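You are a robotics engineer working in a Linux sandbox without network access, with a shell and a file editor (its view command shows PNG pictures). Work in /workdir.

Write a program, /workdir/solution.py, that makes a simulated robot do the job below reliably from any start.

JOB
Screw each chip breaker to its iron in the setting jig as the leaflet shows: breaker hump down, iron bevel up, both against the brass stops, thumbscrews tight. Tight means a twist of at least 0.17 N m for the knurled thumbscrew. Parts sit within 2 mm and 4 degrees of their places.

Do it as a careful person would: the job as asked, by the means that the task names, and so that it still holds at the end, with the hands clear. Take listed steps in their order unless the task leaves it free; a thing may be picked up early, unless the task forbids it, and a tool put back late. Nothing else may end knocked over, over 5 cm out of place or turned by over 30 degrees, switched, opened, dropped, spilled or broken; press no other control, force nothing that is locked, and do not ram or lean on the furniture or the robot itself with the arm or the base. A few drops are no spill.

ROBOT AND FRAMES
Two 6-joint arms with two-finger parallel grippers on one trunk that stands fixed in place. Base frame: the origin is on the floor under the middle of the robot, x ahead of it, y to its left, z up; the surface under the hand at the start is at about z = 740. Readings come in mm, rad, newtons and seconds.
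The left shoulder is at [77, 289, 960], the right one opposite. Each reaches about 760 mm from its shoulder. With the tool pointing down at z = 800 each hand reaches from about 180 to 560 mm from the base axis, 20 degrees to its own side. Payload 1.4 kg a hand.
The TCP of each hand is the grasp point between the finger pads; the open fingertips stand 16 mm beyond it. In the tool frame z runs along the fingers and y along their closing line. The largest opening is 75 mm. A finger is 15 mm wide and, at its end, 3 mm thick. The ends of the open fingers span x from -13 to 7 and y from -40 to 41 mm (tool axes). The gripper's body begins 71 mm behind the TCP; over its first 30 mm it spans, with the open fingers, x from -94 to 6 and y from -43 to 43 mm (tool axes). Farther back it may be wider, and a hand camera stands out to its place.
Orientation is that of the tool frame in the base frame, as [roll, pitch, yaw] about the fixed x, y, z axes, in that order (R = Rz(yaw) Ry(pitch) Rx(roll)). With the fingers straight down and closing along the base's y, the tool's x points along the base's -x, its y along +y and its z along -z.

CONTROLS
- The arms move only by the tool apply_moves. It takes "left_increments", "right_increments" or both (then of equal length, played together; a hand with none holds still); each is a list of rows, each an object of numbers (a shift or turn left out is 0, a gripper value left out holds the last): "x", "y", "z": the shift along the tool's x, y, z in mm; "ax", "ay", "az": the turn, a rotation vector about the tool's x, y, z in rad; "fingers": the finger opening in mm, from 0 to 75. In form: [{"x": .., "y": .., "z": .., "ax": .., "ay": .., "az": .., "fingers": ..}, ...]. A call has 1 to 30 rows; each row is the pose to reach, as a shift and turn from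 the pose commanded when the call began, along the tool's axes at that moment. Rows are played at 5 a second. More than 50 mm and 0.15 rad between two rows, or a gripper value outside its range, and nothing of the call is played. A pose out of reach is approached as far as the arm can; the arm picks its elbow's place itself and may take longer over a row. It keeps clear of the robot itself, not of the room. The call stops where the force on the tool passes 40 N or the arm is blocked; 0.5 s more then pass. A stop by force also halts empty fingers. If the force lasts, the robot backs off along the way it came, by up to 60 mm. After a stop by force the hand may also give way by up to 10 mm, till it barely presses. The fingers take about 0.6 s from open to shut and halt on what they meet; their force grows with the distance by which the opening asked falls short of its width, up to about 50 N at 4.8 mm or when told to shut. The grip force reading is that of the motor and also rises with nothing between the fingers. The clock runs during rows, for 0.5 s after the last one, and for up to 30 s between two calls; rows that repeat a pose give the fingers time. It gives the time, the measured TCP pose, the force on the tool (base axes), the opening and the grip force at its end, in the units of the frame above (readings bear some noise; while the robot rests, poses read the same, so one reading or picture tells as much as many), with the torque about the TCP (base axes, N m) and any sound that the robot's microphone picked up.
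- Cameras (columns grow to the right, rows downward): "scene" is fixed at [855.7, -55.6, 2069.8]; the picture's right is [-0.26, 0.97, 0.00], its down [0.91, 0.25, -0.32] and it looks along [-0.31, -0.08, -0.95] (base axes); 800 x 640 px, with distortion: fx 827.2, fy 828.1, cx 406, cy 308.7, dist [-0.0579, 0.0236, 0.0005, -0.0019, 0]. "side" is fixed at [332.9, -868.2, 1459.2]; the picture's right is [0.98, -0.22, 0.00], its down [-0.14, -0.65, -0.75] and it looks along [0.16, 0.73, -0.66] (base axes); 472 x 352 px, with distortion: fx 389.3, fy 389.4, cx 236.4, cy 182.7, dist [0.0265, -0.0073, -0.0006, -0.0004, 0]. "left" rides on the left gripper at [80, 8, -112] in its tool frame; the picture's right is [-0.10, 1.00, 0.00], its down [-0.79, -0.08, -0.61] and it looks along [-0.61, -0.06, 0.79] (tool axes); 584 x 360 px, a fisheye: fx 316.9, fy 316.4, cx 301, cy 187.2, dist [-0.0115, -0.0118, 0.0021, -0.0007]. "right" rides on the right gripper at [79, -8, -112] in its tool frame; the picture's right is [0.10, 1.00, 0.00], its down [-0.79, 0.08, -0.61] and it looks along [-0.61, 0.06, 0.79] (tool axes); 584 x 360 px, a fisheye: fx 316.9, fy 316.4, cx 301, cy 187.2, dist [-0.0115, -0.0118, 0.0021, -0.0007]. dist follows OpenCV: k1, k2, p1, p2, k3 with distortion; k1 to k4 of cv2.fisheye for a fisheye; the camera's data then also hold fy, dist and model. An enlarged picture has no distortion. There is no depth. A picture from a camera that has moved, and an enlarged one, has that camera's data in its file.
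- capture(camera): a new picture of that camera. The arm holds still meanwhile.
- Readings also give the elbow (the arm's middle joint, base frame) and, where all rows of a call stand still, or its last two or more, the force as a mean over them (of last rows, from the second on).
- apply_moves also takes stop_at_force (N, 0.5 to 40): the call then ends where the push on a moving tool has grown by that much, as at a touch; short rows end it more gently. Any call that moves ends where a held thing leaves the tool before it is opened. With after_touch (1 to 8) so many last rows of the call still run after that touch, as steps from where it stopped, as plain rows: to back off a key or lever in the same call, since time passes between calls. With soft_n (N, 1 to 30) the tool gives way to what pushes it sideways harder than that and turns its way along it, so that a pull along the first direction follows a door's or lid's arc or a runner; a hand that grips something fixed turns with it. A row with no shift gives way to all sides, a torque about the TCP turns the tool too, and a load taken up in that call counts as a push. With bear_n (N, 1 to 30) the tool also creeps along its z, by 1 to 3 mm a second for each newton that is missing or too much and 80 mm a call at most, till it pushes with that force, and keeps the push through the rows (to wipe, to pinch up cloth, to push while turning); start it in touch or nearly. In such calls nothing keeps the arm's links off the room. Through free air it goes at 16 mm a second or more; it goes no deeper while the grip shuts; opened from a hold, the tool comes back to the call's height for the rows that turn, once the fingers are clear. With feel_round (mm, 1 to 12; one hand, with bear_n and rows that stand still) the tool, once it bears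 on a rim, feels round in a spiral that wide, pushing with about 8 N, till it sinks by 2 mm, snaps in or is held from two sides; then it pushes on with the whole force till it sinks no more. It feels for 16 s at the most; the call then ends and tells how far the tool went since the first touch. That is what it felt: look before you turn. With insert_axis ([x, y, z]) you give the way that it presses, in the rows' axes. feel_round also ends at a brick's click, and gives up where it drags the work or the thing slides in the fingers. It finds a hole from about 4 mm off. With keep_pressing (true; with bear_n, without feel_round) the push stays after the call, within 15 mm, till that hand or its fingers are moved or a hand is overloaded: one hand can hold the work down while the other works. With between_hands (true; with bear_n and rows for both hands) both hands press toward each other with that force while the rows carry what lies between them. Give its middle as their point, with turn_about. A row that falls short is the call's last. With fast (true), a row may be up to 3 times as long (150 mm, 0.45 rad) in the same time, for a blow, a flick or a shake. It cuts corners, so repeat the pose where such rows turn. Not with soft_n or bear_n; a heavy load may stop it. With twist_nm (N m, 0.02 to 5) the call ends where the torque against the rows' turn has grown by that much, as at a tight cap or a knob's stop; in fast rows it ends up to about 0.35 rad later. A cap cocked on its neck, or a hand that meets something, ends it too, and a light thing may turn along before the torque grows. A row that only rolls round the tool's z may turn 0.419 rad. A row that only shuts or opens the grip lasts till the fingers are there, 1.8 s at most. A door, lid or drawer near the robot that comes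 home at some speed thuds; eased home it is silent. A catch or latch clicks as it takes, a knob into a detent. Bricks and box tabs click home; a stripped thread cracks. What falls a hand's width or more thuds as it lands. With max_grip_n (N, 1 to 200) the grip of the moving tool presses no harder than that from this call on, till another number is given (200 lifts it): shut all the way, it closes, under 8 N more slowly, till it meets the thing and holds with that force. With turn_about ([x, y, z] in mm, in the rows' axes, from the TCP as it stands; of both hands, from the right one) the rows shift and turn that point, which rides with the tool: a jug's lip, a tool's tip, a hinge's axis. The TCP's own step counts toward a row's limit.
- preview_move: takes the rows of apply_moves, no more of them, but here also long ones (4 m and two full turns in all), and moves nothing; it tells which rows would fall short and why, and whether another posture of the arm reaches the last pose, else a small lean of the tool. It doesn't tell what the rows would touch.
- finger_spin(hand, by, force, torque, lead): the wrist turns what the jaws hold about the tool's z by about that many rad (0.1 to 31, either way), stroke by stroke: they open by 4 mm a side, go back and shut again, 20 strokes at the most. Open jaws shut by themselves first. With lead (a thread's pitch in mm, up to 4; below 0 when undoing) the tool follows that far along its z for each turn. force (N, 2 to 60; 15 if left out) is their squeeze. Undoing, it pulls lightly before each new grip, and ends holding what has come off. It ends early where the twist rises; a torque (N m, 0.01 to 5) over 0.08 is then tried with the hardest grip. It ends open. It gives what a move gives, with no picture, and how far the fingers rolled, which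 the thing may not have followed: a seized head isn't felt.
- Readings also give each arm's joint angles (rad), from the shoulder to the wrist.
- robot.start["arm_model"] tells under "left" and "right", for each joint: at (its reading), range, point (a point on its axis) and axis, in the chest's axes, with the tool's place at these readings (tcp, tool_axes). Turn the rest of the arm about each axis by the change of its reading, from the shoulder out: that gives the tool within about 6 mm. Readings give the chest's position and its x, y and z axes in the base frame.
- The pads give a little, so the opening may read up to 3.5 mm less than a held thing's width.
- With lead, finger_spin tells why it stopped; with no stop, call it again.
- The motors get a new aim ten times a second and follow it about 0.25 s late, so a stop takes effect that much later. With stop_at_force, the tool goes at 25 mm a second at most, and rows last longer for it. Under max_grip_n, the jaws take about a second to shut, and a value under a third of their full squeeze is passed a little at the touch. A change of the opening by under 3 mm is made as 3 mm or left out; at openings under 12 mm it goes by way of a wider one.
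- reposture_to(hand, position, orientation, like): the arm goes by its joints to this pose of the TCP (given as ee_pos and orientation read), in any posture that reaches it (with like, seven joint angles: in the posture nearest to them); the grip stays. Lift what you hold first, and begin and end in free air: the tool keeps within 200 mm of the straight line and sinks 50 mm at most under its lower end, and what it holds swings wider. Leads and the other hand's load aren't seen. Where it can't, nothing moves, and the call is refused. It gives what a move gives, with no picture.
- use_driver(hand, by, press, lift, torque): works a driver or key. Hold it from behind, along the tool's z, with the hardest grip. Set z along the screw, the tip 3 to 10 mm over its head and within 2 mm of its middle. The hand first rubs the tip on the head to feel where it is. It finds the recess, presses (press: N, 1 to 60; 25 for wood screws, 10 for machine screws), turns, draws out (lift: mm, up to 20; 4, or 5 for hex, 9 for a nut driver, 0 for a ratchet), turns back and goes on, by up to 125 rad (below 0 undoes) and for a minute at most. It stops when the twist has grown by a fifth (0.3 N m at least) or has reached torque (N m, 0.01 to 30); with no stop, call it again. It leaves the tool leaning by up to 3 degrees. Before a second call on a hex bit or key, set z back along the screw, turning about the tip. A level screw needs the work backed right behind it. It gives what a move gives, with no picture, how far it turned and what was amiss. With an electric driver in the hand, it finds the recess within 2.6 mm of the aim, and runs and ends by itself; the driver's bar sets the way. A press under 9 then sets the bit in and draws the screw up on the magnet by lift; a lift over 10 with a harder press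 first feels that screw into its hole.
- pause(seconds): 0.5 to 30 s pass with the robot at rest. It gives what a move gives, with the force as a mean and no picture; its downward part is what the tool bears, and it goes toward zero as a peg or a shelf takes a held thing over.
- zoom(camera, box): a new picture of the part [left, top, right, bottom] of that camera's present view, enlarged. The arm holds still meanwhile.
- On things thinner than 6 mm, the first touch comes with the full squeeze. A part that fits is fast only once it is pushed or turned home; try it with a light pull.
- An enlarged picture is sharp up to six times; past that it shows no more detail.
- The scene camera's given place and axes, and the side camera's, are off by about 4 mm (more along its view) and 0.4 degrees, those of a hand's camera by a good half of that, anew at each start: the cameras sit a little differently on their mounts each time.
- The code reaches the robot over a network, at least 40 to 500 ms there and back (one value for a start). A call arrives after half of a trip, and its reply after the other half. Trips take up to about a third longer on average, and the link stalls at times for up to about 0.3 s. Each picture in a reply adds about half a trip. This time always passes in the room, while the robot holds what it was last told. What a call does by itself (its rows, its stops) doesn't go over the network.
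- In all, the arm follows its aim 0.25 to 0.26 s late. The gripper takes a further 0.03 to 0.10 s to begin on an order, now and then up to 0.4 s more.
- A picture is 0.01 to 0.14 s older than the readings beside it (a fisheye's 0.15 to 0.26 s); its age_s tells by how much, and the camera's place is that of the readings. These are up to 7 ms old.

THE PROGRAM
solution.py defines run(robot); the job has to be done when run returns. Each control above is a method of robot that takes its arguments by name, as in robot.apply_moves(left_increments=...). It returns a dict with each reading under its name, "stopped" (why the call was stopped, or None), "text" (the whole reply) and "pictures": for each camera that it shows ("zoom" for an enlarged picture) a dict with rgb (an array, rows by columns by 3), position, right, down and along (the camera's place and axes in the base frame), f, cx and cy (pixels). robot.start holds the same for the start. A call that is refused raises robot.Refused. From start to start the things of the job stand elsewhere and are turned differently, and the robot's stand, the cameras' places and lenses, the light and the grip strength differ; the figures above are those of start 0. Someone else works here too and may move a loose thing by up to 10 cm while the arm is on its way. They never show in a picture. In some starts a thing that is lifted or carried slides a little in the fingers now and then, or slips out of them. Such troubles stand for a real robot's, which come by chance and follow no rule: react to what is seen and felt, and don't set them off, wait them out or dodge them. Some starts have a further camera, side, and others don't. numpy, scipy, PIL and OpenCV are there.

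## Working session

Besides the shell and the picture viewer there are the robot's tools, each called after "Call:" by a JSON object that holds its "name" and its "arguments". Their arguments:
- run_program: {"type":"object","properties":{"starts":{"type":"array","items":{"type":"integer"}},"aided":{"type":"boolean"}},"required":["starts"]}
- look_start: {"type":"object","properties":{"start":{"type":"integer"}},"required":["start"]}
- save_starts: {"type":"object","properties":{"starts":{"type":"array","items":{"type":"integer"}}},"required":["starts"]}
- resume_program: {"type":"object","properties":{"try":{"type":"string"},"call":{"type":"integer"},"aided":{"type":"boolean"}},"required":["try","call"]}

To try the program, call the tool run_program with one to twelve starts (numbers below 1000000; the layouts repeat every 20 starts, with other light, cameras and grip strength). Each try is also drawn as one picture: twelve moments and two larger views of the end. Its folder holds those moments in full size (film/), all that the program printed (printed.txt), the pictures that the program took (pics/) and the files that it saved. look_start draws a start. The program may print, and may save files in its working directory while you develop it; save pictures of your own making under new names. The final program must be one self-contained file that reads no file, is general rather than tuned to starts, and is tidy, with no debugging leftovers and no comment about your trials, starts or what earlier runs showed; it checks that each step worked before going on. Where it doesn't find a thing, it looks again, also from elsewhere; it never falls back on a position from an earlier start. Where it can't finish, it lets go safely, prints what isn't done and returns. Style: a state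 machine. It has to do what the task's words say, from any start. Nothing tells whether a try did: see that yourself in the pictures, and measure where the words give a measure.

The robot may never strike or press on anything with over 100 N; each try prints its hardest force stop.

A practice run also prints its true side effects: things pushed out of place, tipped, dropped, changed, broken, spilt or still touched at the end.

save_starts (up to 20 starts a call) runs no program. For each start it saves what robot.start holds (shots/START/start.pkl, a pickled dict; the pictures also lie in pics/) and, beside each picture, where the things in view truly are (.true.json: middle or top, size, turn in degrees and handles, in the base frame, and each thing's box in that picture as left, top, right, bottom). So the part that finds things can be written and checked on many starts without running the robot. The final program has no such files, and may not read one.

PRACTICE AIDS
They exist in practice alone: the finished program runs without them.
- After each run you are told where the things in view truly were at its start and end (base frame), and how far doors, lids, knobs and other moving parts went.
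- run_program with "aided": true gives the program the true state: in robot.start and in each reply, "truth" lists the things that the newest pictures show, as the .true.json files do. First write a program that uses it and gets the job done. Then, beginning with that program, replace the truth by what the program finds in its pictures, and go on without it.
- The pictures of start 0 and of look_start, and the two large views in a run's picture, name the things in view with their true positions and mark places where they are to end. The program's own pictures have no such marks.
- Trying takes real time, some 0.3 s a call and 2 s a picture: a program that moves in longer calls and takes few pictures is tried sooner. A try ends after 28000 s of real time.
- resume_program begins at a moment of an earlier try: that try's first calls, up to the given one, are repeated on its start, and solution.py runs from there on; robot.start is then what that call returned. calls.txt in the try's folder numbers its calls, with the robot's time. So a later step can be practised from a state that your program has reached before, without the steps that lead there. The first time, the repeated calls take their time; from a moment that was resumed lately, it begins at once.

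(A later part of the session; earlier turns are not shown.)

```bash
cd /workdir; wc -l src/*.py; ls; ls runs | tail -20; cat dev/stub.py; cat dev/harness.py
```

```text
  310 src/a_geometry.py
  318 src/b_vision.py
  331 src/c_things.py
  250 src/d_arm.py
  261 src/e_bench.py
  407 src/f_job.py
 1877 total
dev
old
pics
runs
shots
solution.py
src
start0
v
020_start45
020_start69
020_start90
021_start0
021_start3
022_start0
023_start0
023_start3
024_start0
025_start0
026_start0
027_start0
028_start0
029_start0
030_start0
031_start0
032_start24
032_start25
032_start32
032_start37
import sys; sys.path.insert(0,'/workdir/dev')
from harness import main
def run(robot): main(robot)
import os; os.environ['OMP_NUM_THREADS']=os.environ['OPENBLAS_NUM_THREADS']='1'
import lib,pickle,copy,traceback,sys,time,io
from lib import *
cv2.setNumThreads(1)
class Rec2:
    def __init__(s,robot):
        s._r=robot; s.start=robot.start; s.Refused=robot.Refused; s.n=0; s.f=open('rec.pkl','wb'); s.t=open('log.txt','w'); s.truth=robot.start.get('truth') or []; s.t0=time.time(); s.time=0; s.seen={}
    def put(s,kind,data): pickle.dump((s.n,kind,data),s.f); s.f.flush()
    def say(s,*a): print(f'[{s.n} {s.time:.0f}]',*a,file=s.t,flush=True)
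    def __getattr__(s,name):
        def call(**k):
            r=getattr(s._r,name)(**k); s.n+=1; s.time=r.get('time_s',s.time)
            if r.get('truth'): s.truth=r['truth']
            if r.get('stopped'): s.say('STOPPED',r['stopped'][:90])
            for l in r['text'].split('\n'):
                if 'out of reach' in l or l and not l.startswith(('left','right','time_s','chest','taken','stopped','stops so','truth')) and 'f, cx and cy' not in l: s.say('TEXT',l[:160])
            for c,p in (r.get('pictures') or {}).items(): p['n']=s.n; os.makedirs('im',exist_ok=True); cv2.imwrite(f'im/{s.n:03d}.png',p['rgb'][...,::-1],[cv2.IMWRITE_PNG_COMPRESSION,1])
            s.put('call',(name,k,{a:b for a,b in r.items() if a not in('pictures','text')})); return r
        return call
def f3(p):
    return '(%.1f %.1f %.1f'%tuple(p[:3,3])+' y%.1f t%.1f@%.0f)'%(np.arctan2(p[1,0],p[0,0])/DEG,np.arccos(np.clip(p[2,2],-1,1))/DEG,np.arctan2(p[1,2],p[0,2])/DEG)
def fh(p):
    return '(%.0f %.0f %.0f'%tuple(p[:3,3])+' yaw%.0f lean%.0f cant%.0f)'%(np.arctan2(-p[0,1],p[1,1])/DEG,np.arcsin(-p[2,0])/DEG,np.arcsin(p[2,1])/DEG)
def tname(t): return t.name.replace('chip breaker','B').replace('iron','I').replace('thumb','')
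def meta(v): return dict(lens={k:x for k,x in v.lens.items() if k!='rgb'},place=v.place,hand=(getattr(v,'opening',36),v.own[0][1],v.own[1][1]) if v.own else None,wood=v.wood,things=[t.place for t in v.things])
def main(robot,s0=None,resume=None,patch=None):
    R=Rec2(robot); J0=None
    cwd=os.getcwd(); 
    try: s0=int(cwd.split('start')[-1].split('_')[0]) if s0 is None else s0
    except Exception: pass
    if resume:
        R.start=shot(s0%20); job=Job(R); snap=[(n,d) for n,k,d in load('/workdir/runs/'+resume[0]) if k=='snap' and n==resume[1]][-1][1]; R.n=resume[1]
        restore(job,snap); first=snap['state']
    else: job=Job(R); first=None
    B=job.bench; J0=Jof(s0)
    lib.print=lambda *a: R.say('PRINT',*a)
    def tru(t,p):
        c=[x for x in R.truth if x['name'].replace('plane ','').replace('knurled ','')==t.name]
        if not c or p is None: return ''
        x=min(c,key=lambda x:np.linalg.norm(x['centre']-J0-p[:3,3])); q=x['centre']-J0
        return 'true(%.0f %.0f %.0f y%.0f t%s top%.0f)'%(*q,x['yaw']+180,x.get('tilt'),x['foot_top_z'][1]-740)
    def wrap(cls,name,after):
        f=getattr(cls,name)
        def g(self,*a,**k):
            r=f(self,*a,**k); after(self,r,*a,**k); return r
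        setattr(cls,name,g)
    depth=[0]
    def aft_meas(t,r,view,start,spread):
        if sys._getframe(2).f_code.co_name!='sighting':
            c=change_between(start,r.place); R.say('  measure',tname(t),f3(r.place),'r%.2f'%r.rating,'d',c[:3].round(1),(c[3:]/DEG).round(1),tru(t,r.place)); R.put('measure',dict(view=meta(view),thing=B.things.index(t),start=start,spread=spread,result=tuple(r)))
    wrap(Thing,'measure',aft_meas); wrap(Screw,'measure',aft_meas)
    def aft_sight(t,r,view,ground,near=None):
        R.say('  sighting',tname(t),'near' if near is not None else 'any',r.place is not None and f3(r.place),'r%.2f'%r.rating,tru(t,r.place)); R.put('sighting',dict(view=meta(view),thing=B.things.index(t),near=near,result=tuple(r)))
    wrap(Plate,'sighting',aft_sight); wrap(Screw,'sighting',aft_sight)
    def aft_view(a,v,*x): v.opening=a.opening
    wrap(Arm,'view',aft_view)
    wrap(Bench,'enlarged',lambda b,v,v0,*x: setattr(v,'opening',getattr(v0,'opening',36)))
    ms=lib.match_station; last=[None]
    def ms2(*a,**k): last[0]=ms(*a,**k); return last[0]
    lib.match_station=ms2
    ln=Arm.learn
    def learn(a,v):
        b=a.place; m=meta(v); st={k:copy.deepcopy(x) for k,x in a.__dict__.items() if k!='robot'}; ok=ln(a,v); c=change_between(b,a.place); R.say('  learn',a.name[0],'ok' if ok else 'FAIL',last[0].matched,'%.2f'%last[0].share,c[:3].round(1),(c[3:]/DEG).round(1),fh(a.place)); R.put('learn',dict(view=m,arm=st,ok=ok,place=v.place)); return ok
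    Arm.learn=learn
    def aft_grip(a,r,o,*x,**k):
        if o==0: R.say('  grip %.1f'%a.opening)
    wrap(Arm,'grip',aft_grip)
    def aft_follow(a,r,reads,**k):
        if 'twist_nm' in k: R.say('  stroke %.2f'%job.screw.turns,fh(a.place),'T',a.torque.round(2),'F',a.force.round(0),tru(job.screw,job.screw.place))
    wrap(Arm,'trace',aft_follow)
    for name in STATES:
        def mk(name,f):
            def g(self):
                m=self.move; t=time.process_time()
                if name in('choose','reach_screw','carry','set_down','grasp'): R.put('snap',snapshot(job,name))
                if name!='turn_screw': R.say(name.upper(),*((tname(m.thing),m.arm.name[0],'c%.1f'%m.cost,fh(m.hand),'->',f3(m.goal),'drag' if m.way is None else '') if name in('approach','grasp','drag') else ()))
                try: return f(self)
                except (Trouble,R.Refused) as e: R.say('TROUBLE',name,str(e)[:200]); raise
            g.__name__=name; setattr(Job,name,g)
        mk(name,getattr(Job,name))
    if first: job.get_bearings=getattr(job,first)
    if patch: patch(job,R)
    try: job.run()
    except Exception: R.say('CRASH',traceback.format_exc()); raise
    print('troubles',job.troubles,'moves',job.moves,'seated',sum(p.seated for p in B.things[:6]),'tight',sum(s.tight for s in B.screws),'t %.0f'%R.time)
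    R.say('END troubles',job.troubles,'moves',job.moves,'tight',sum(s.tight for s in B.screws),'real %.0f cpu %.0f'%(time.time()-R.t0,time.process_time()))
STATES=[n for n in('get_bearings','choose','search','approach','drag','grasp','carry','set_down','reach_screw','turn_screw','leave_screw','check_jig','recover','give_up','nudge','turn_over') if hasattr(Job,n)]
class P(pickle.Pickler):
    def persistent_id(s,o): return s.ids.get(id(o))
class U(pickle.Unpickler):
    def persistent_load(s,k): return s.objs[k]
def objs(job): B=job.bench; return [job,job.robot,B,*B.arms,*B.things,*BAYS,B.breakers,B.irons,B.screws,B.things,B.arms]
def snapshot(job,state):
    O=objs(job); f=io.BytesIO(); p=P(f); p.ids={id(o):i+1 for i,o in enumerate(O)}
    skip=('lines','parts','holds','skin','dots','rims','body','hulls','corners','hold_costs','seat','get_bearings')
    p.dump([{k:v for k,v in o.__dict__.items() if k not in skip and not callable(v)} if hasattr(o,'__dict__') and o is not job.robot else None for o in O]); return dict(state=state,data=f.getvalue())
def restore(job,snap):
    O=objs(job); u=U(io.BytesIO(snap['data'])); u.objs={i+1:o for i,o in enumerate(O)}
    for o,d in zip(O,u.load()):
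        if d: o.__dict__.update(d)
def rebuild(run,m,things):
    L=dict(m['lens']); L['rgb']=cv2.imread(f"/workdir/runs/{run}/im/{L['n']:03d}.png")[...,::-1]
    for t,p in zip(things,m['things']): t.place=p
    return View(L,'x',m['place'],[(hand_body(m['hand'][0]),m['hand'][1])]+[(DECK,x) for x in m['hand'][2:]] if m['hand'] else (),things,m['wood'])
def new_things():
    return [Plate(b,True) for b in BAYS][::-1]+[Plate(b,False) for b in BAYS][::-1]+[Screw() for _ in BAYS]
```

```bash
cd /workdir; cat src/a_geometry.py src/b_vision.py
```

```text
"""Screws each chip breaker to its plane iron in the setting jig.

Lengths are in mm and angles in rad. The work is planned in the station's frame: its origin
lies on the table under the middle bay's brass stop, x runs along the bays toward the stops
and z up. The arms' readings are some degrees off, so every hand picture is matched to a model
of the jig and racks, and a filter learns from that where each hand truly is.
"""
from collections import namedtuple
from functools import cached_property
from itertools import chain, islice, product

import cv2
import numpy as np
from scipy.spatial import ConvexHull
from scipy.spatial.transform import Rotation

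DEG = np.pi / 180
X, Y, Z = np.eye(3)
TABLE_HEIGHT = 740.0


class Trouble(Exception):
    """A step didn't work out as it was meant to."""


# ---------------------------------------------------------------------------------- poses

def turn(vector):
    vector = np.asarray(vector, float)
    return Rotation.from_rotvec(vector.reshape(-1, 3)).as_matrix().reshape(vector.shape + (3,))


def turn_about(axis, angle):
    return turn(np.multiply.outer(angle, axis))


def turn_vector(rotation):
    return Rotation.from_matrix(rotation).as_rotvec()


def pose(rotation=np.eye(3), position=(0, 0, 0)):
    rotation, position = np.asarray(rotation), np.asarray(position)
    result = np.zeros(np.broadcast_shapes(rotation.shape[:-2], position.shape[:-1]) + (4, 4))
    result[..., :3, :3], result[..., :3, 3], result[..., 3, 3] = rotation, position, 1
    return result


def shift(x=0.0, y=0.0, z=0.0):
    return pose(position=np.stack(np.broadcast_arrays(x, y, z), -1))


def inverse(place):
    return np.linalg.inv(place)


def carry(place, points):
    """Points of a body's own frame, in the frame that its place is given in."""
    points = np.asarray(points, float)
    if place.ndim == 2:
        return points @ place[:3, :3].T + place[:3, 3]
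    return points @ place[:, :3, :3].transpose(0, 2, 1) + place[:, None, :3, 3]


def moved(place, change):
    """The place shifted by change[:3] and turned about itself by change[3:], in outer axes."""
    return pose(turn(change[..., 3:]) @ place[..., :3, :3], place[..., :3, 3] + change[..., :3])


def change_between(first, second):
    return np.concatenate([second[..., :3, 3] - first[:3, 3],
                           turn_vector(second[..., :3, :3] @ first[:3, :3].T)], -1)


def apart(first, second):
    """The distance and the angle between two places."""
    change = change_between(first, second)
    return np.linalg.norm(change[:3]), np.linalg.norm(change[3:])


def unit(vectors):
    return vectors / (np.linalg.norm(vectors, axis=-1, keepdims=True) + 1e-12)


def dot(first, second):
    return (first * second).sum(-1)


def spread_of(across, up, tilt, spin):
    """The covariance of a place that is known to within so many mm and degrees."""
    return np.diag([across, across, up, tilt * DEG, tilt * DEG, spin * DEG]) ** 2


def grid_of(*values):
    """Every combination of some lists of values, as one flat array for each list."""
    return [each.ravel() for each in np.meshgrid(*values, indexing="ij")]


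def hand_axes(yaw=0.0, lean=0.0):
    """Tool axes with the fingers down: at yaw 0 the camera is on the -x side of them.

    Lean points the fingers away from the camera's side.
    """
    return turn_about(Z, yaw) @ np.diag([-1.0, 1.0, -1.0]) @ turn_about(Y, -np.asarray(lean))


# --------------------------------------------------------------------------------- solids

TABLE, PALE, DARK, BRASS, RAIL, OTHER = range(6)
Prism = namedtuple("Prism", "corners planes edges stuff")
Edges = namedtuple("Edges", "points along rising")


def prism(outline, axis, low, high, stuff=OTHER):
    """A convex outline drawn out along an axis."""
    outline = np.array(outline, float)
    n = len(outline)
    corners = np.concatenate([np.insert(outline, axis, end, 1) for end in (low, high)])
    faces = [(0, 1, 2), (n, n + 1, n + 2)] + [(i, (i + 1) % n, i + n) for i in range(n)]
    planes = []
    for a, b, c in corners[np.array(faces)]:
        normal = unit(np.cross(b - a, c - a))
        normal *= np.sign(normal @ (a - corners.mean(0)))
        planes.append(np.r_[normal, normal @ a])
    edges = []
    for i in range(n):
        j = (i + 1) % n
        edges += [(i, j, 0, 2 + i), (i + n, j + n, 1, 2 + i), (j, j + n, 2 + i, 2 + j)]
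    return Prism(corners, np.array(planes), edges, stuff)


def box(x0, x1, y0, y1, z0, z1, stuff=OTHER):
    return prism([(x0, y0), (x1, y0), (x1, y1), (x0, y1)], 2, z0, z1, stuff)


def spaced(start, end, step, margin=0.75):
    """Points along a line, leaving its two ends out."""
    length = np.linalg.norm(end - start)
    count = max(1, int((length - 2 * margin) / step))
    run = margin + (np.arange(count) + 0.5) / count * (length - 2 * margin)
    return start + np.outer(run / length, end - start)


class Body:
    """Some convex prisms that make up one rigid thing."""

    def __init__(self, prisms):
        self.prisms = prisms
        most = max(len(each.planes) for each in prisms)
        self.planes = np.tile(np.float32([0, 0, 0, 1e6]), (most, len(prisms), 1))
        for index, each in enumerate(prisms):
            self.planes[:len(each.planes), index] = each.planes
        self.stuff = np.array([each.stuff for each in prisms] + [TABLE])

    def hit(self, origin, rays):
        """How many ray lengths away each ray first meets a prism, and which one (-1: none)."""
        rays = np.float32(rays)
        enter = np.zeros((len(rays), len(self.prisms)), np.float32)
        leave = enter + np.inf
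        for planes in self.planes:
            rate = rays @ planes[:, :3].T + np.float32(1e-9)
            when = np.float32(planes[:, 3] - planes[:, :3] @ origin) / rate
            enter = np.where(rate < 0, np.maximum(enter, when), enter)
            leave = np.where(rate > 0, np.minimum(leave, when), leave)
        enter[enter >= leave] = np.inf
        distance = enter.min(1)
        return distance, np.where(np.isfinite(distance), enter.argmin(1), -1)

    def room(self, points):
        """A lower bound of each point's distance from the body."""
        flat = np.float32(points).reshape(-1, 3)
        outside = np.full((len(flat), len(self.prisms)), -np.inf, np.float32)
        for planes in self.planes:
            outside = np.maximum(outside, flat @ planes[:, :3].T - planes[:, 3])
        return outside.min(1).reshape(np.shape(points)[:-1])

    def edge_points(self, step):
        """Points on all edges, with direction, both faces' normals and their prism's number."""
        rows = []
        for index, each in enumerate(self.prisms):
            for i, j, a, b in each.edges:
                start, end = each.corners[i], each.corners[j]
                rest = np.r_[unit(end - start), each.planes[a, :3], each.planes[b, :3], index]
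                rows += [np.r_[point, rest] for point in spaced(start, end, step)]
        rows = np.array(rows)
        return (*np.split(rows[:, :12], 4, 1), rows[:, 12].astype(int))


class Relief:
    """The heights of all that stands on the table, a millimetre apart."""

    CORNER, SIZE = np.array([-420, -500]), (520, 1000)

    def __init__(self, heights):
        self.heights, self.widened = heights, {0: heights}

    def cells(self, points):
        cells = np.int32(points[..., :2] - self.CORNER + 0.5)
        return cells[..., 0].clip(0, self.SIZE[0] - 1), cells[..., 1].clip(0, self.SIZE[1] - 1)

    def at(self, points, reach=0):
        """The greatest height within reach of each point; with a reach below 0, the least."""
        if reach not in self.widened:
            disc = cv2.getStructuringElement(cv2.MORPH_ELLIPSE, (2 * abs(reach) + 1,) * 2)
            self.widened[reach] = (cv2.dilate if reach > 0 else cv2.erode)(self.heights, disc)
        return self.widened[reach][self.cells(points)]

    def with_points(self, points):
        heights = self.heights.copy()
        np.maximum.at(heights, self.cells(points), points[:, 2])
        return Relief(heights)


# -------------------------------------------------------------------------------- station

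Bay = namedtuple("Bay", "name y width iron_length setback tail_post")
BAYS = (Bay("narrow", 80.0, 41.0, 160.0, 1.0, -159.6),
        Bay("medium", 0.0, 51.0, 172.0, 1.5, -171.3),
        Bay("wide", -88.0, 57.0, 182.0, 2.0, -180.9))
JIG_TOP, BAR_TOP, POST_TOP, RAIL_TOP, HOLDER_TOP = 11.9, 23.5, 34.1, 16.0, 13.75
HOLDER_HOLES = np.array([(-270.3, y, 7.4) for y in (47.0, -5.0, -57.0)])
TABLE_EDGE_X, NEIGHBOURS_Y, NEIGHBOURS_TOP = -348, 410, 140


def bay_prisms(bay):
    y, half, tail = bay.y, bay.width / 2, bay.tail_post
    prisms = []
    for bar, post in ((-26.15, -20.2), (-98.2, -94.2)):
        prisms.append(box(bar - 3.9, bar + 3.9, y - half, y + half, JIG_TOP, BAR_TOP, DARK))
        for side in (1, -1):
            outline = ((0.55, JIG_TOP), (7.9, JIG_TOP), (7.9, POST_TOP), (3.45, POST_TOP),
                       (0.55, 27.3))
            prisms.append(prism([(y + side * (half + out), z) for out, z in outline], 0,
                                post - 5.9, post + 5.9, DARK))
    prisms.append(box(-136.1, -118.9, y - half + 8.1, y + half - 8.1, JIG_TOP, 26.1, DARK))
    prisms.append(prism([(tail, JIG_TOP), (tail - 9.8, JIG_TOP), (tail - 9.8, POST_TOP),
                         (tail - 2.9, POST_TOP), (tail, 30.4)], 1, y - 11.9, y + 11.9, DARK))
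    prisms.append(box(0, 12.5, y - half, y + half, JIG_TOP, 26.5, BRASS))
    prisms.append(prism([(bay.setback - 1, 26.5), (12.5, 26.5), (12.5, POST_TOP),
                         (bay.setback + 3.1, POST_TOP)], 1, y - half, y + half, BRASS))
    return prisms


def station_body():
    prisms = [box(-219.6, 22.2, -139.5, 129.3, 0, JIG_TOP, PALE),
              box(-286.2, -254.3, -80.0, 69.9, 0, HOLDER_TOP, DARK)]
    for bay in BAYS:
        prisms += bay_prisms(bay)
    for low, high, rails in ((193.1, 281.8, (205.0, 269.9)), (-321.1, -202.8, (-314.7, -214.9))):
        prisms.append(box(-250.2, 18.3, low, high, 0, 6.5, DARK))
        prisms += [box(-249.9, 19.2, y - 3.75, y + 3.75, 6.5, RAIL_TOP, RAIL) for y in rails]
    return Body(prisms)


def station_relief():
    heights = np.zeros(Relief.SIZE, np.float32)
    heights[:, NEIGHBOURS_Y - Relief.CORNER[1]:] = NEIGHBOURS_TOP
    for each in sorted(STATION.prisms, key=lambda each: each.corners[:, 2].max()):
        outline = np.int32(np.round(each.corners[:, :2] - Relief.CORNER))[:, ::-1].copy()
        cv2.fillConvexPoly(heights, cv2.convexHull(outline), each.corners[:, 2].max())
    for row, column in np.round(HOLDER_HOLES[:, :2] - Relief.CORNER).astype(int).tolist():
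        cv2.circle(heights, (column, row), 4, HOLDER_HOLES[0, 2], -1)
    return Relief(heights)


STATION = station_body()
STATION_RELIEF = station_relief()
STATION_EDGES = STATION.edge_points(2.5)
LEAFLET = Body([prism([(25, 0), (260, 0), (260, 270), (120, 270)], 1, -340, 260)])


# ----------------------------------------------------------------------------------- hand

FINGERTIP = 16.0
FINGER_OUTLINE = np.array([(7, 22, -58), (7, 16, -40), (7, 8, -20), (7, 4.5, 0), (7, 3, 16),
                           (-5, 3, 16), (-20, 4.5, 0), (-38, 8, -20), (-60, 16, -42),
                           (-103, 22, -57)])
HAND_CORNERS = np.array([*product((6, -48, -100), (-55, 0, 55), (-60, -90)),
                         *product((78, 104), (-20, 20), (-112, -138)),
                         *product((-90, 0), (-45, 45), (-150, -200)), (30, 0, -120), (55, 0, -120)])
LINE_OF_SIGHT = np.outer((0.4, 0.55, 0.7, 0.85), (79, 0, -112))
OPEN_HAND = np.array([*HAND_CORNERS, *LINE_OF_SIGHT, *product((7,), (-35, 35), (16, -10, -35)),
                      (-35, -35, -20), (-35, 35, -20)])
DECK = Body([box(-400, 161, -430, 430, 0, 860)])


def deck_room(places):
    """How far the hand and its camera's line of sight stay off the robot's own deck (base frame)."""
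    return DECK.room(carry(places, OPEN_HAND)).min(-1) - 6


def hand_points(narrow, wide):
    """Points on the gripper and its camera, in tool axes, for all openings between two."""
    outline = np.concatenate([np.linspace(a, b, 4, endpoint=False)
                              for a, b in zip(FINGER_OUTLINE[:-1], FINGER_OUTLINE[1:])])
    layers = [outline * (1, 0, 1) + narrow / 2 * Y, outline + wide / 2 * Y]
    finger = np.concatenate(layers + [sum(layers) / 2])
    return np.concatenate([finger, finger * (1, -1, 1), HAND_CORNERS])


def hand_body(opening):
    """A generous shell of the gripper, in tool axes: what it may hide from its camera."""
    prisms = [box(-110, 10, -60, 60, -140, -66), box(-110, 12, -110, 110, -140, -71)]
    inner = opening / 2 - 3
    for side in (1, -1):
        outline = ((0, 20), (9, 20), (18, -10), (45, -60), (45, -80), (0, -80))
        prisms.append(prism([(side * (inner + y), z) for y, z in outline], 0, -18, 11))
        prisms.append(prism([(11, 20), (-10, 20), (-55, -35), (-100, -55), (-100, -80), (11, -80)],
                            1, side * inner, side * (inner + 12)))
    return Body(prisms)


# --------------------------------------------------------------------------------- vision

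Fit = namedtuple("Fit", "change information matched share")
Sight = namedtuple("Sight", "view channel edges placing")


def camera_place(picture):
    axes = np.array([picture["right"], picture["down"], picture["along"]]).T
    return pose(Rotation.from_matrix(axes).as_matrix(), picture["position"])


def lens_pixels(lens, points):
    """Where points, given in the camera's axes, lie in its picture."""
    x, y, z = np.moveaxis(points, -1, 0)
    k = lens.get("dist")
    if lens.get("model") == "fisheye":
        radius = np.hypot(x, y) + 1e-12
        angle = np.arctan2(radius, z)
        scale = angle * np.polyval([k[3], k[2], k[1], k[0], 1], np.minimum(angle, 1.3) ** 2) / radius
        x, y = x * scale, y * scale
    else:
        x, y = x / np.maximum(z, 1e-3), y / np.maximum(z, 1e-3)
        if k is not None:
            square = np.minimum(x * x + y * y, 1.0)
            scale = np.polyval([k[4], k[1], k[0], 1], square)
            x, y = (x * scale + 2 * k[2] * x * y + k[3] * (square + 2 * x * x),
                    y * scale + 2 * k[3] * x * y + k[2] * (square + 2 * y * y))
    return np.stack([lens["f"] * x + lens["cx"], lens.get("fy", lens["f"]) * y + lens["cy"]], -1)


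def sample(image, pixels):
    pixels = np.float32(np.clip(pixels, -5e3, 5e3))
    return cv2.remap(image, pixels[..., 0], pixels[..., 1], cv2.INTER_LINEAR,
                     borderMode=cv2.BORDER_REPLICATE)


def blurred(image, sigma):
    return cv2.GaussianBlur(image, (0, 0), sigma)


class View:
    """A picture, with its camera's place in the station's frame.

    Things may hide each other in it, and so may the robot's own bodies, given in the camera's frame.
    """

    def __init__(self, picture, camera, place, own=(), things=(), wood=None):
        self.lens, self.camera, self.place = picture, camera, place
        self.own, self.things, self.wood = own, things, wood
        self.rgb = blurred(np.float32(picture["rgb"]), 0.7)
        self.size = np.array(self.rgb.shape[1::-1])
        self.brightness = self.rgb.mean(2)

    @cached_property
    def steel(self):
        """Above 0 on steel and below it on wood and brass."""
        return 1.5 * (self.rgb[..., 2] * self.wood[0] / self.wood[2] / 1.35 - self.rgb[..., 0])

    @cached_property
    def brass(self):
        """About 50 on brass, however it is lit, and about 0 or less on all else."""
        red, green, blue = np.moveaxis(np.log((self.rgb + 4) / (self.wood + 4)), -1, 0)
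        red = np.where(self.rgb[..., 0] > 245, np.maximum(red, green), red)
        brass = 300 * (green - 0.6 * red - 0.4 * blue)
        glare = np.minimum(self.rgb[..., 1] - self.rgb[..., 2], 50)
        return np.where(self.rgb[..., 1] > 235, np.maximum(brass, glare), brass)

    def wood_colour(self):
        """The table's colour round the jig, as this camera gives it."""
        points = level_grid((-330, 20), (-200, 190), 0.5, 8.0).reshape(-1, 3)
        points = points[self.shows(points) & (STATION.room(points) > 4)]
        if len(points) < 20:
            raise Trouble("the table round the jig isn't in view")
        return np.median(sample(self.rgb, self.pixels(points)[None])[0], 0)

    def pixels(self, points):
        return lens_pixels(self.lens, carry(inverse(self.place), points))

    def ray(self, pixel):
        point = Z.copy()
        for _ in range(25):
            point[:2] += (pixel - lens_pixels(self.lens, point)) / self.lens["f"]
        return unit(self.place[:3, :3] @ point)

    def box_round(self, point, radius):
        """The part of the picture to enlarge for what lies within a radius of a point."""
        half = radius * self.lens["f"] / np.linalg.norm(point - self.place[:3, 3])
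        half = np.clip(half * self.size / self.size[1], self.size / 12, self.size / 2.2)
        middle = np.clip(self.pixels(point), half, self.size - half)
        return [int(each) for each in (*(middle - half), *(middle + half))]

    def frames(self, points, border=6):
        pixels = self.pixels(points)
        return ((pixels > border) & (pixels < self.size - border)).all(-1)

    def clear(self, points, but=None, beyond=False):
        """Which points no hand or part hides; with beyond, none may lie behind them either."""
        eye = self.place[:3, 3]
        bodies = [(thing.body, thing.place) for thing in self.things
                  if thing is not but and thing.place is not None]
        bodies += [(body, self.place @ place) for body, place in self.own]
        result = np.ones(len(points), bool)
        for body, place in bodies:
            distance, _ = body.hit(carry(inverse(place), eye), (points - eye) @ place[:3, :3])
            result &= np.isinf(distance) if beyond else distance > 0.998
        return result

    def shows(self, points, but=None):
        eye = self.place[:3, 3]
        return (self.frames(points) & self.clear(points, but)
                & (STATION.hit(eye, points - eye)[0] > 0.998))

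    def plan(self, image, grid):
        """The picture's values at a grid of points, as if seen from above."""
        return sample(image, self.pixels(grid))


class Portrait:
    """What a view shows round a spot, redrawn to one scale as by a camera aimed straight at it."""

    SCALE, HALF = 4, 30

    def __init__(self, view, spot, but):
        self.eye, ray = view.place[:3, 3], spot - view.place[:3, 3]
        across = unit(np.cross(view.place[:3, 1], ray))
        self.axes = np.array([np.cross(unit(ray), across), across, unit(ray)])
        self.distance = np.linalg.norm(ray)
        span = (-self.HALF, self.HALF)
        grid = spot + level_grid(span, span, 0.0, 1 / self.SCALE) @ self.axes
        self.colours = np.dstack([view.plan(view.brass, grid).clip(-10, 60),
                                  100 * np.log(view.plan(view.rgb, grid) + 15)])
        front = grid[::self.SCALE, ::self.SCALE]
        front = front + 9 * unit(self.eye - front)
        shown = view.shows(front.reshape(-1, 3), but).reshape(front.shape[:2])
        self.shown = cv2.resize(np.float32(shown), grid.shape[:2])
        self.softened = {}

    def pixels(self, points):
        local = (points - self.eye) @ self.axes.T
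        return self.SCALE * (self.HALF + self.distance * local[..., 1::-1] / local[..., 2:])

    def steps(self, starts, ends, width):
        """Across some lines: the steps in brass and in colour, and the length that is in view."""
        if width not in self.softened:
            self.softened[width] = blurred(self.colours, 0.7 * width * self.SCALE)
        starts, ends = self.pixels(starts), self.pixels(ends)
        middles, left = (starts + ends) / 2, unit(ends - starts)[..., ::-1] * (1, -1) * width * self.SCALE
        step = sample(self.softened[width], middles + left) - sample(self.softened[width], middles - left)
        length = np.linalg.norm(ends - starts, axis=-1) / self.SCALE * sample(self.shown, middles)
        return step[..., 0], np.linalg.norm(step[..., 1:], axis=-1), length


def level_grid(x_range, y_range, height, step):
    x, y = np.meshgrid(np.arange(*x_range, step), np.arange(*y_range, step), indexing="ij")
    return np.stack([x, y, np.full(x.shape, height)], -1)


def station_edges(view):
    """The station's outlines where dark wood meets pale wood in this view."""
    points, along, first, second, owner = STATION_EDGES
    eye = view.place[:3, 3]
    rays = points - eye
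    keep = (((dot(first, rays) < 0) != (dot(second, rays) < 0)) & view.frames(points)
            & np.isin(STATION.stuff[owner], (DARK, RAIL)))
    points, along, rays, owner = points[keep], along[keep], rays[keep], owner[keep]
    outward = unit(np.cross(along, rays))
    outward *= np.sign(dot(outward, (first + second)[keep]))[:, None]
    distance = np.linalg.norm(rays, axis=1)
    aside = outward * distance[:, None] * 3 / view.lens["f"]
    reached, grazed = STATION.hit(eye, rays + outward * 0.05)
    behind = STATION.stuff[STATION.hit(eye, rays + aside)[1]]
    dark = STATION.stuff[owner] == DARK
    keep = ((reached > 1 - 0.6 / distance) & (STATION.hit(eye, rays - aside)[1] == owner)
            & (STATION.stuff[grazed] == behind)
            & np.where(dark, np.isin(behind, (TABLE, PALE, RAIL)), behind == DARK)
            & view.clear(points + aside, beyond=True) & view.clear(points - aside))
    return Edges(points[keep], along[keep], np.where(dark[:, None], outward, -outward)[keep])


def edge_pixels(sight, change):
    """The edge points in the picture, with the directions along and up each edge."""
    place, lens, edges = sight.placing(change), sight.view.lens, sight.edges
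    pixels = lens_pixels(lens, carry(place, edges.points))
    along = unit(lens_pixels(lens, carry(place, edges.points + 0.1 * edges.along)) - pixels)
    rising = lens_pixels(lens, carry(place, edges.points + 0.1 * edges.rising)) - pixels
    across = along[:, ::-1] * (-1, 1)
    return pixels, along, across * np.sign(dot(across, rising))[:, None]


def pixel_slopes(sight, change):
    """How each edge point moves in the picture with each of the six numbers of a change."""
    steps = np.diag([1e-2] * 3 + [1e-4] * 3)
    pixels = [lens_pixels(sight.view.lens, carry(sight.placing(change + step), sight.edges.points))
              for step in np.r_[np.zeros((1, 6)), steps]]
    return np.stack([(pixels[i + 1] - pixels[0]) / steps[i, i] for i in range(6)], -1)


def step_height(difference):
    """A plain channel's steps count with their sign, steps in colour by their size."""
    return difference if difference.ndim == 2 else np.linalg.norm(difference, axis=-1)


def edge_offsets(sight, change, reach):
    """For each edge point: how far off the picture's edge lies, its strength and direction."""
    pixels, along, across = edge_pixels(sight, change)
    run = np.arange(-reach - 2, reach + 2.1, 0.5)
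    line = pixels[:, None] + across[:, None] * run[:, None]
    profile = sum(sample(sight.channel, line + k * along[:, None]) for k in (-1, 0, 1)) / 3
    rise = step_height(np.roll(profile, -2, 1) - np.roll(profile, 2, 1))
    peaks = (rise >= np.roll(rise, 1, 1)) & (rise >= np.roll(rise, -1, 1)) & (abs(run) <= reach)
    best = np.where(peaks, rise * np.exp(-0.5 * (run / reach) ** 2), -1).argmax(1)
    best, rows = np.clip(best, 2, len(run) - 3), np.arange(len(pixels))
    before, top, after = (rise[rows, best + k] for k in (-2, 0, 2))
    offset = run[best] + np.clip((before - after) / (2 * (before - 2 * top + after) - 1e-9), -1, 1)
    return offset, np.where(peaks[rows, best], top, 0), across


def fit_edges(sights_at, spread, reaches, change=np.zeros(6)):
    """The likeliest change of a place, given its spread and the edges seen in some views."""
    stiffness, information, matched, share = np.linalg.inv(spread), np.zeros((6, 6)), 0, 0.0
    for reach in reaches:
        sights = [sight for sight in sights_at(change) if len(sight.edges.points) > 3]
        if not sights:
            return Fit(change, information * 0, 0, 0.0)
        offsets, strengths, slopes = [], [], []
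        for sight in sights:
            offset, strength, across = edge_offsets(sight, change, reach)
            offsets.append(offset)
            strengths.append(strength)
            slopes.append(np.einsum("ni,nij->nj", across, pixel_slopes(sight, change)))
        offsets, strengths, slopes = map(np.concatenate, (offsets, strengths, slopes))
        trust, step = np.clip((strengths - 3) / 6, 0, 1), np.zeros(6)
        for width in (reach, reach / 2, reach / 4, reach / 4):
            weight = trust / (1 + ((offsets - slopes @ step) / width) ** 2)
            information = slopes.T @ (slopes * weight[:, None])
            step = np.linalg.solve(information + stiffness,
                                   slopes.T @ (weight * offsets) - stiffness @ change)
        change = change + step
        matched = int(((abs(offsets - slopes @ step) < 0.8) & (strengths > 4)).sum())
        share = matched / len(offsets)
    return Fit(change, information, matched, share)


def likely_changes(sight, spread, count):
    """Some different changes, drawn from the spread, that lay the edges near the picture's."""
    few = np.linspace(0, len(sight.edges.points) - 1, 160).astype(int)
    sight = sight._replace(edges=Edges(*(each[few] for each in sight.edges)))
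    pixels, _, across = edge_pixels(sight, np.zeros(6))
    slopes = pixel_slopes(sight, np.zeros(6))
    root = np.linalg.cholesky(spread)
    sway = np.linalg.svd(np.einsum("ni,nij->nj", across, slopes) @ root)[1] / np.sqrt(len(few))
    tries = int(np.clip(np.prod(np.maximum(2.5 * sway, 1)), 50, 25000))
    changes = 1.2 * np.random.default_rng(0).normal(size=(tries, 6)) @ root.T
    soft = blurred(sight.channel, np.clip(sway[0] / 7, 1.5, 3.0))
    places = pixels + (changes @ slopes.reshape(-1, 6).T).reshape(tries, -1, 2)
    rise = step_height(sample(soft, places + 1.5 * across) - sample(soft, places - 1.5 * across))
    picked = []
    for index in np.argsort(-np.clip(rise, -20, 20).mean(1))[:200]:
        if all(np.abs(places[index] - places[other]).mean() > 3 for other in picked):
            picked.append(index)
    return changes[picked[:count]]


def search_edges(sights_at, spread, count=3):
    """Like fit_edges, for a place that may lie many pixels off."""
    sight = max(sights_at(np.zeros(6)), key=lambda each: len(each.edges.points))
    starts = [np.zeros(6)]
    if len(sight.edges.points) > 10:
        starts += list(likely_changes(sight, spread, count))
    stiffness = np.linalg.inv(spread)
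    best = max((fit_edges(sights_at, spread, (6, 4, 3), start) for start in starts),
               key=lambda fit: fit.matched - fit.change @ stiffness @ fit.change)
    return fit_edges(sights_at, spread, (3, 2), best.change)


def match_station(view, pivot, spread, count=3):
    """Corrects the view's place, about the pivot, by the station's edges in its picture."""
    mount = inverse(pivot) @ view.place

    def sights_at(change):
        view.place = moved(pivot, change) @ mount
        return [Sight(view, view.brightness, station_edges(view),
                      lambda each: inverse(moved(pivot, each) @ mount))]

    fit = search_edges(sights_at, spread, count) if count else fit_edges(sights_at, spread, (4, 3, 2))
    view.place = moved(pivot, fit.change) @ mount
    return fit


def station_pattern(step, half):
    """The station from above, about its middle: -1 for dark wood, 1 for the pale wood round it."""
    grid = level_grid((-half, half + 1), (-half, half + 1), 200.0, step) + STATION_MIDDLE * (1, 1, 0)
    eye = STATION_MIDDLE + 1e5 * Z
    stuff = STATION.stuff[STATION.hit(eye, grid.reshape(-1, 3) - eye)[1]].reshape(grid.shape[:2])
    return np.float32(stuff != DARK) - blurred(np.float32(stuff != DARK), 10 / step)


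STATION_MIDDLE = np.array([-130.0, -20.0, 18.0])


def station_guesses(picture, count=3):
    """The likeliest places of the station in the base frame, from a picture of the whole table."""
    step, half = 4.0, 340
    view = View(picture, "scene", camera_place(picture))
    grid = level_grid((-150, 1150), (-850, 850), TABLE_HEIGHT + STATION_MIDDLE[2], step)
    light = np.log(view.plan(blurred(view.brightness, 1.0), grid) + 10)
    detail = np.clip(light - blurred(light, 10 / step), -0.4, 0.4)
    pattern, found = station_pattern(step, half), []
    middle = len(pattern) // 2
    for degrees in range(-180, 180, 2):
        turned = cv2.warpAffine(pattern, cv2.getRotationMatrix2D((middle, middle), degrees, 1),
                                pattern.shape)
        _, score, _, (column, row) = cv2.minMaxLoc(cv2.matchTemplate(detail, turned, cv2.TM_CCORR))
        found.append((score, pose(turn_about(Z, degrees * DEG), grid[row + middle, column + middle])
                      @ pose(position=-STATION_MIDDLE)))
    return [place for _, place in sorted(found, key=lambda each: -each[0])[:count]]
```

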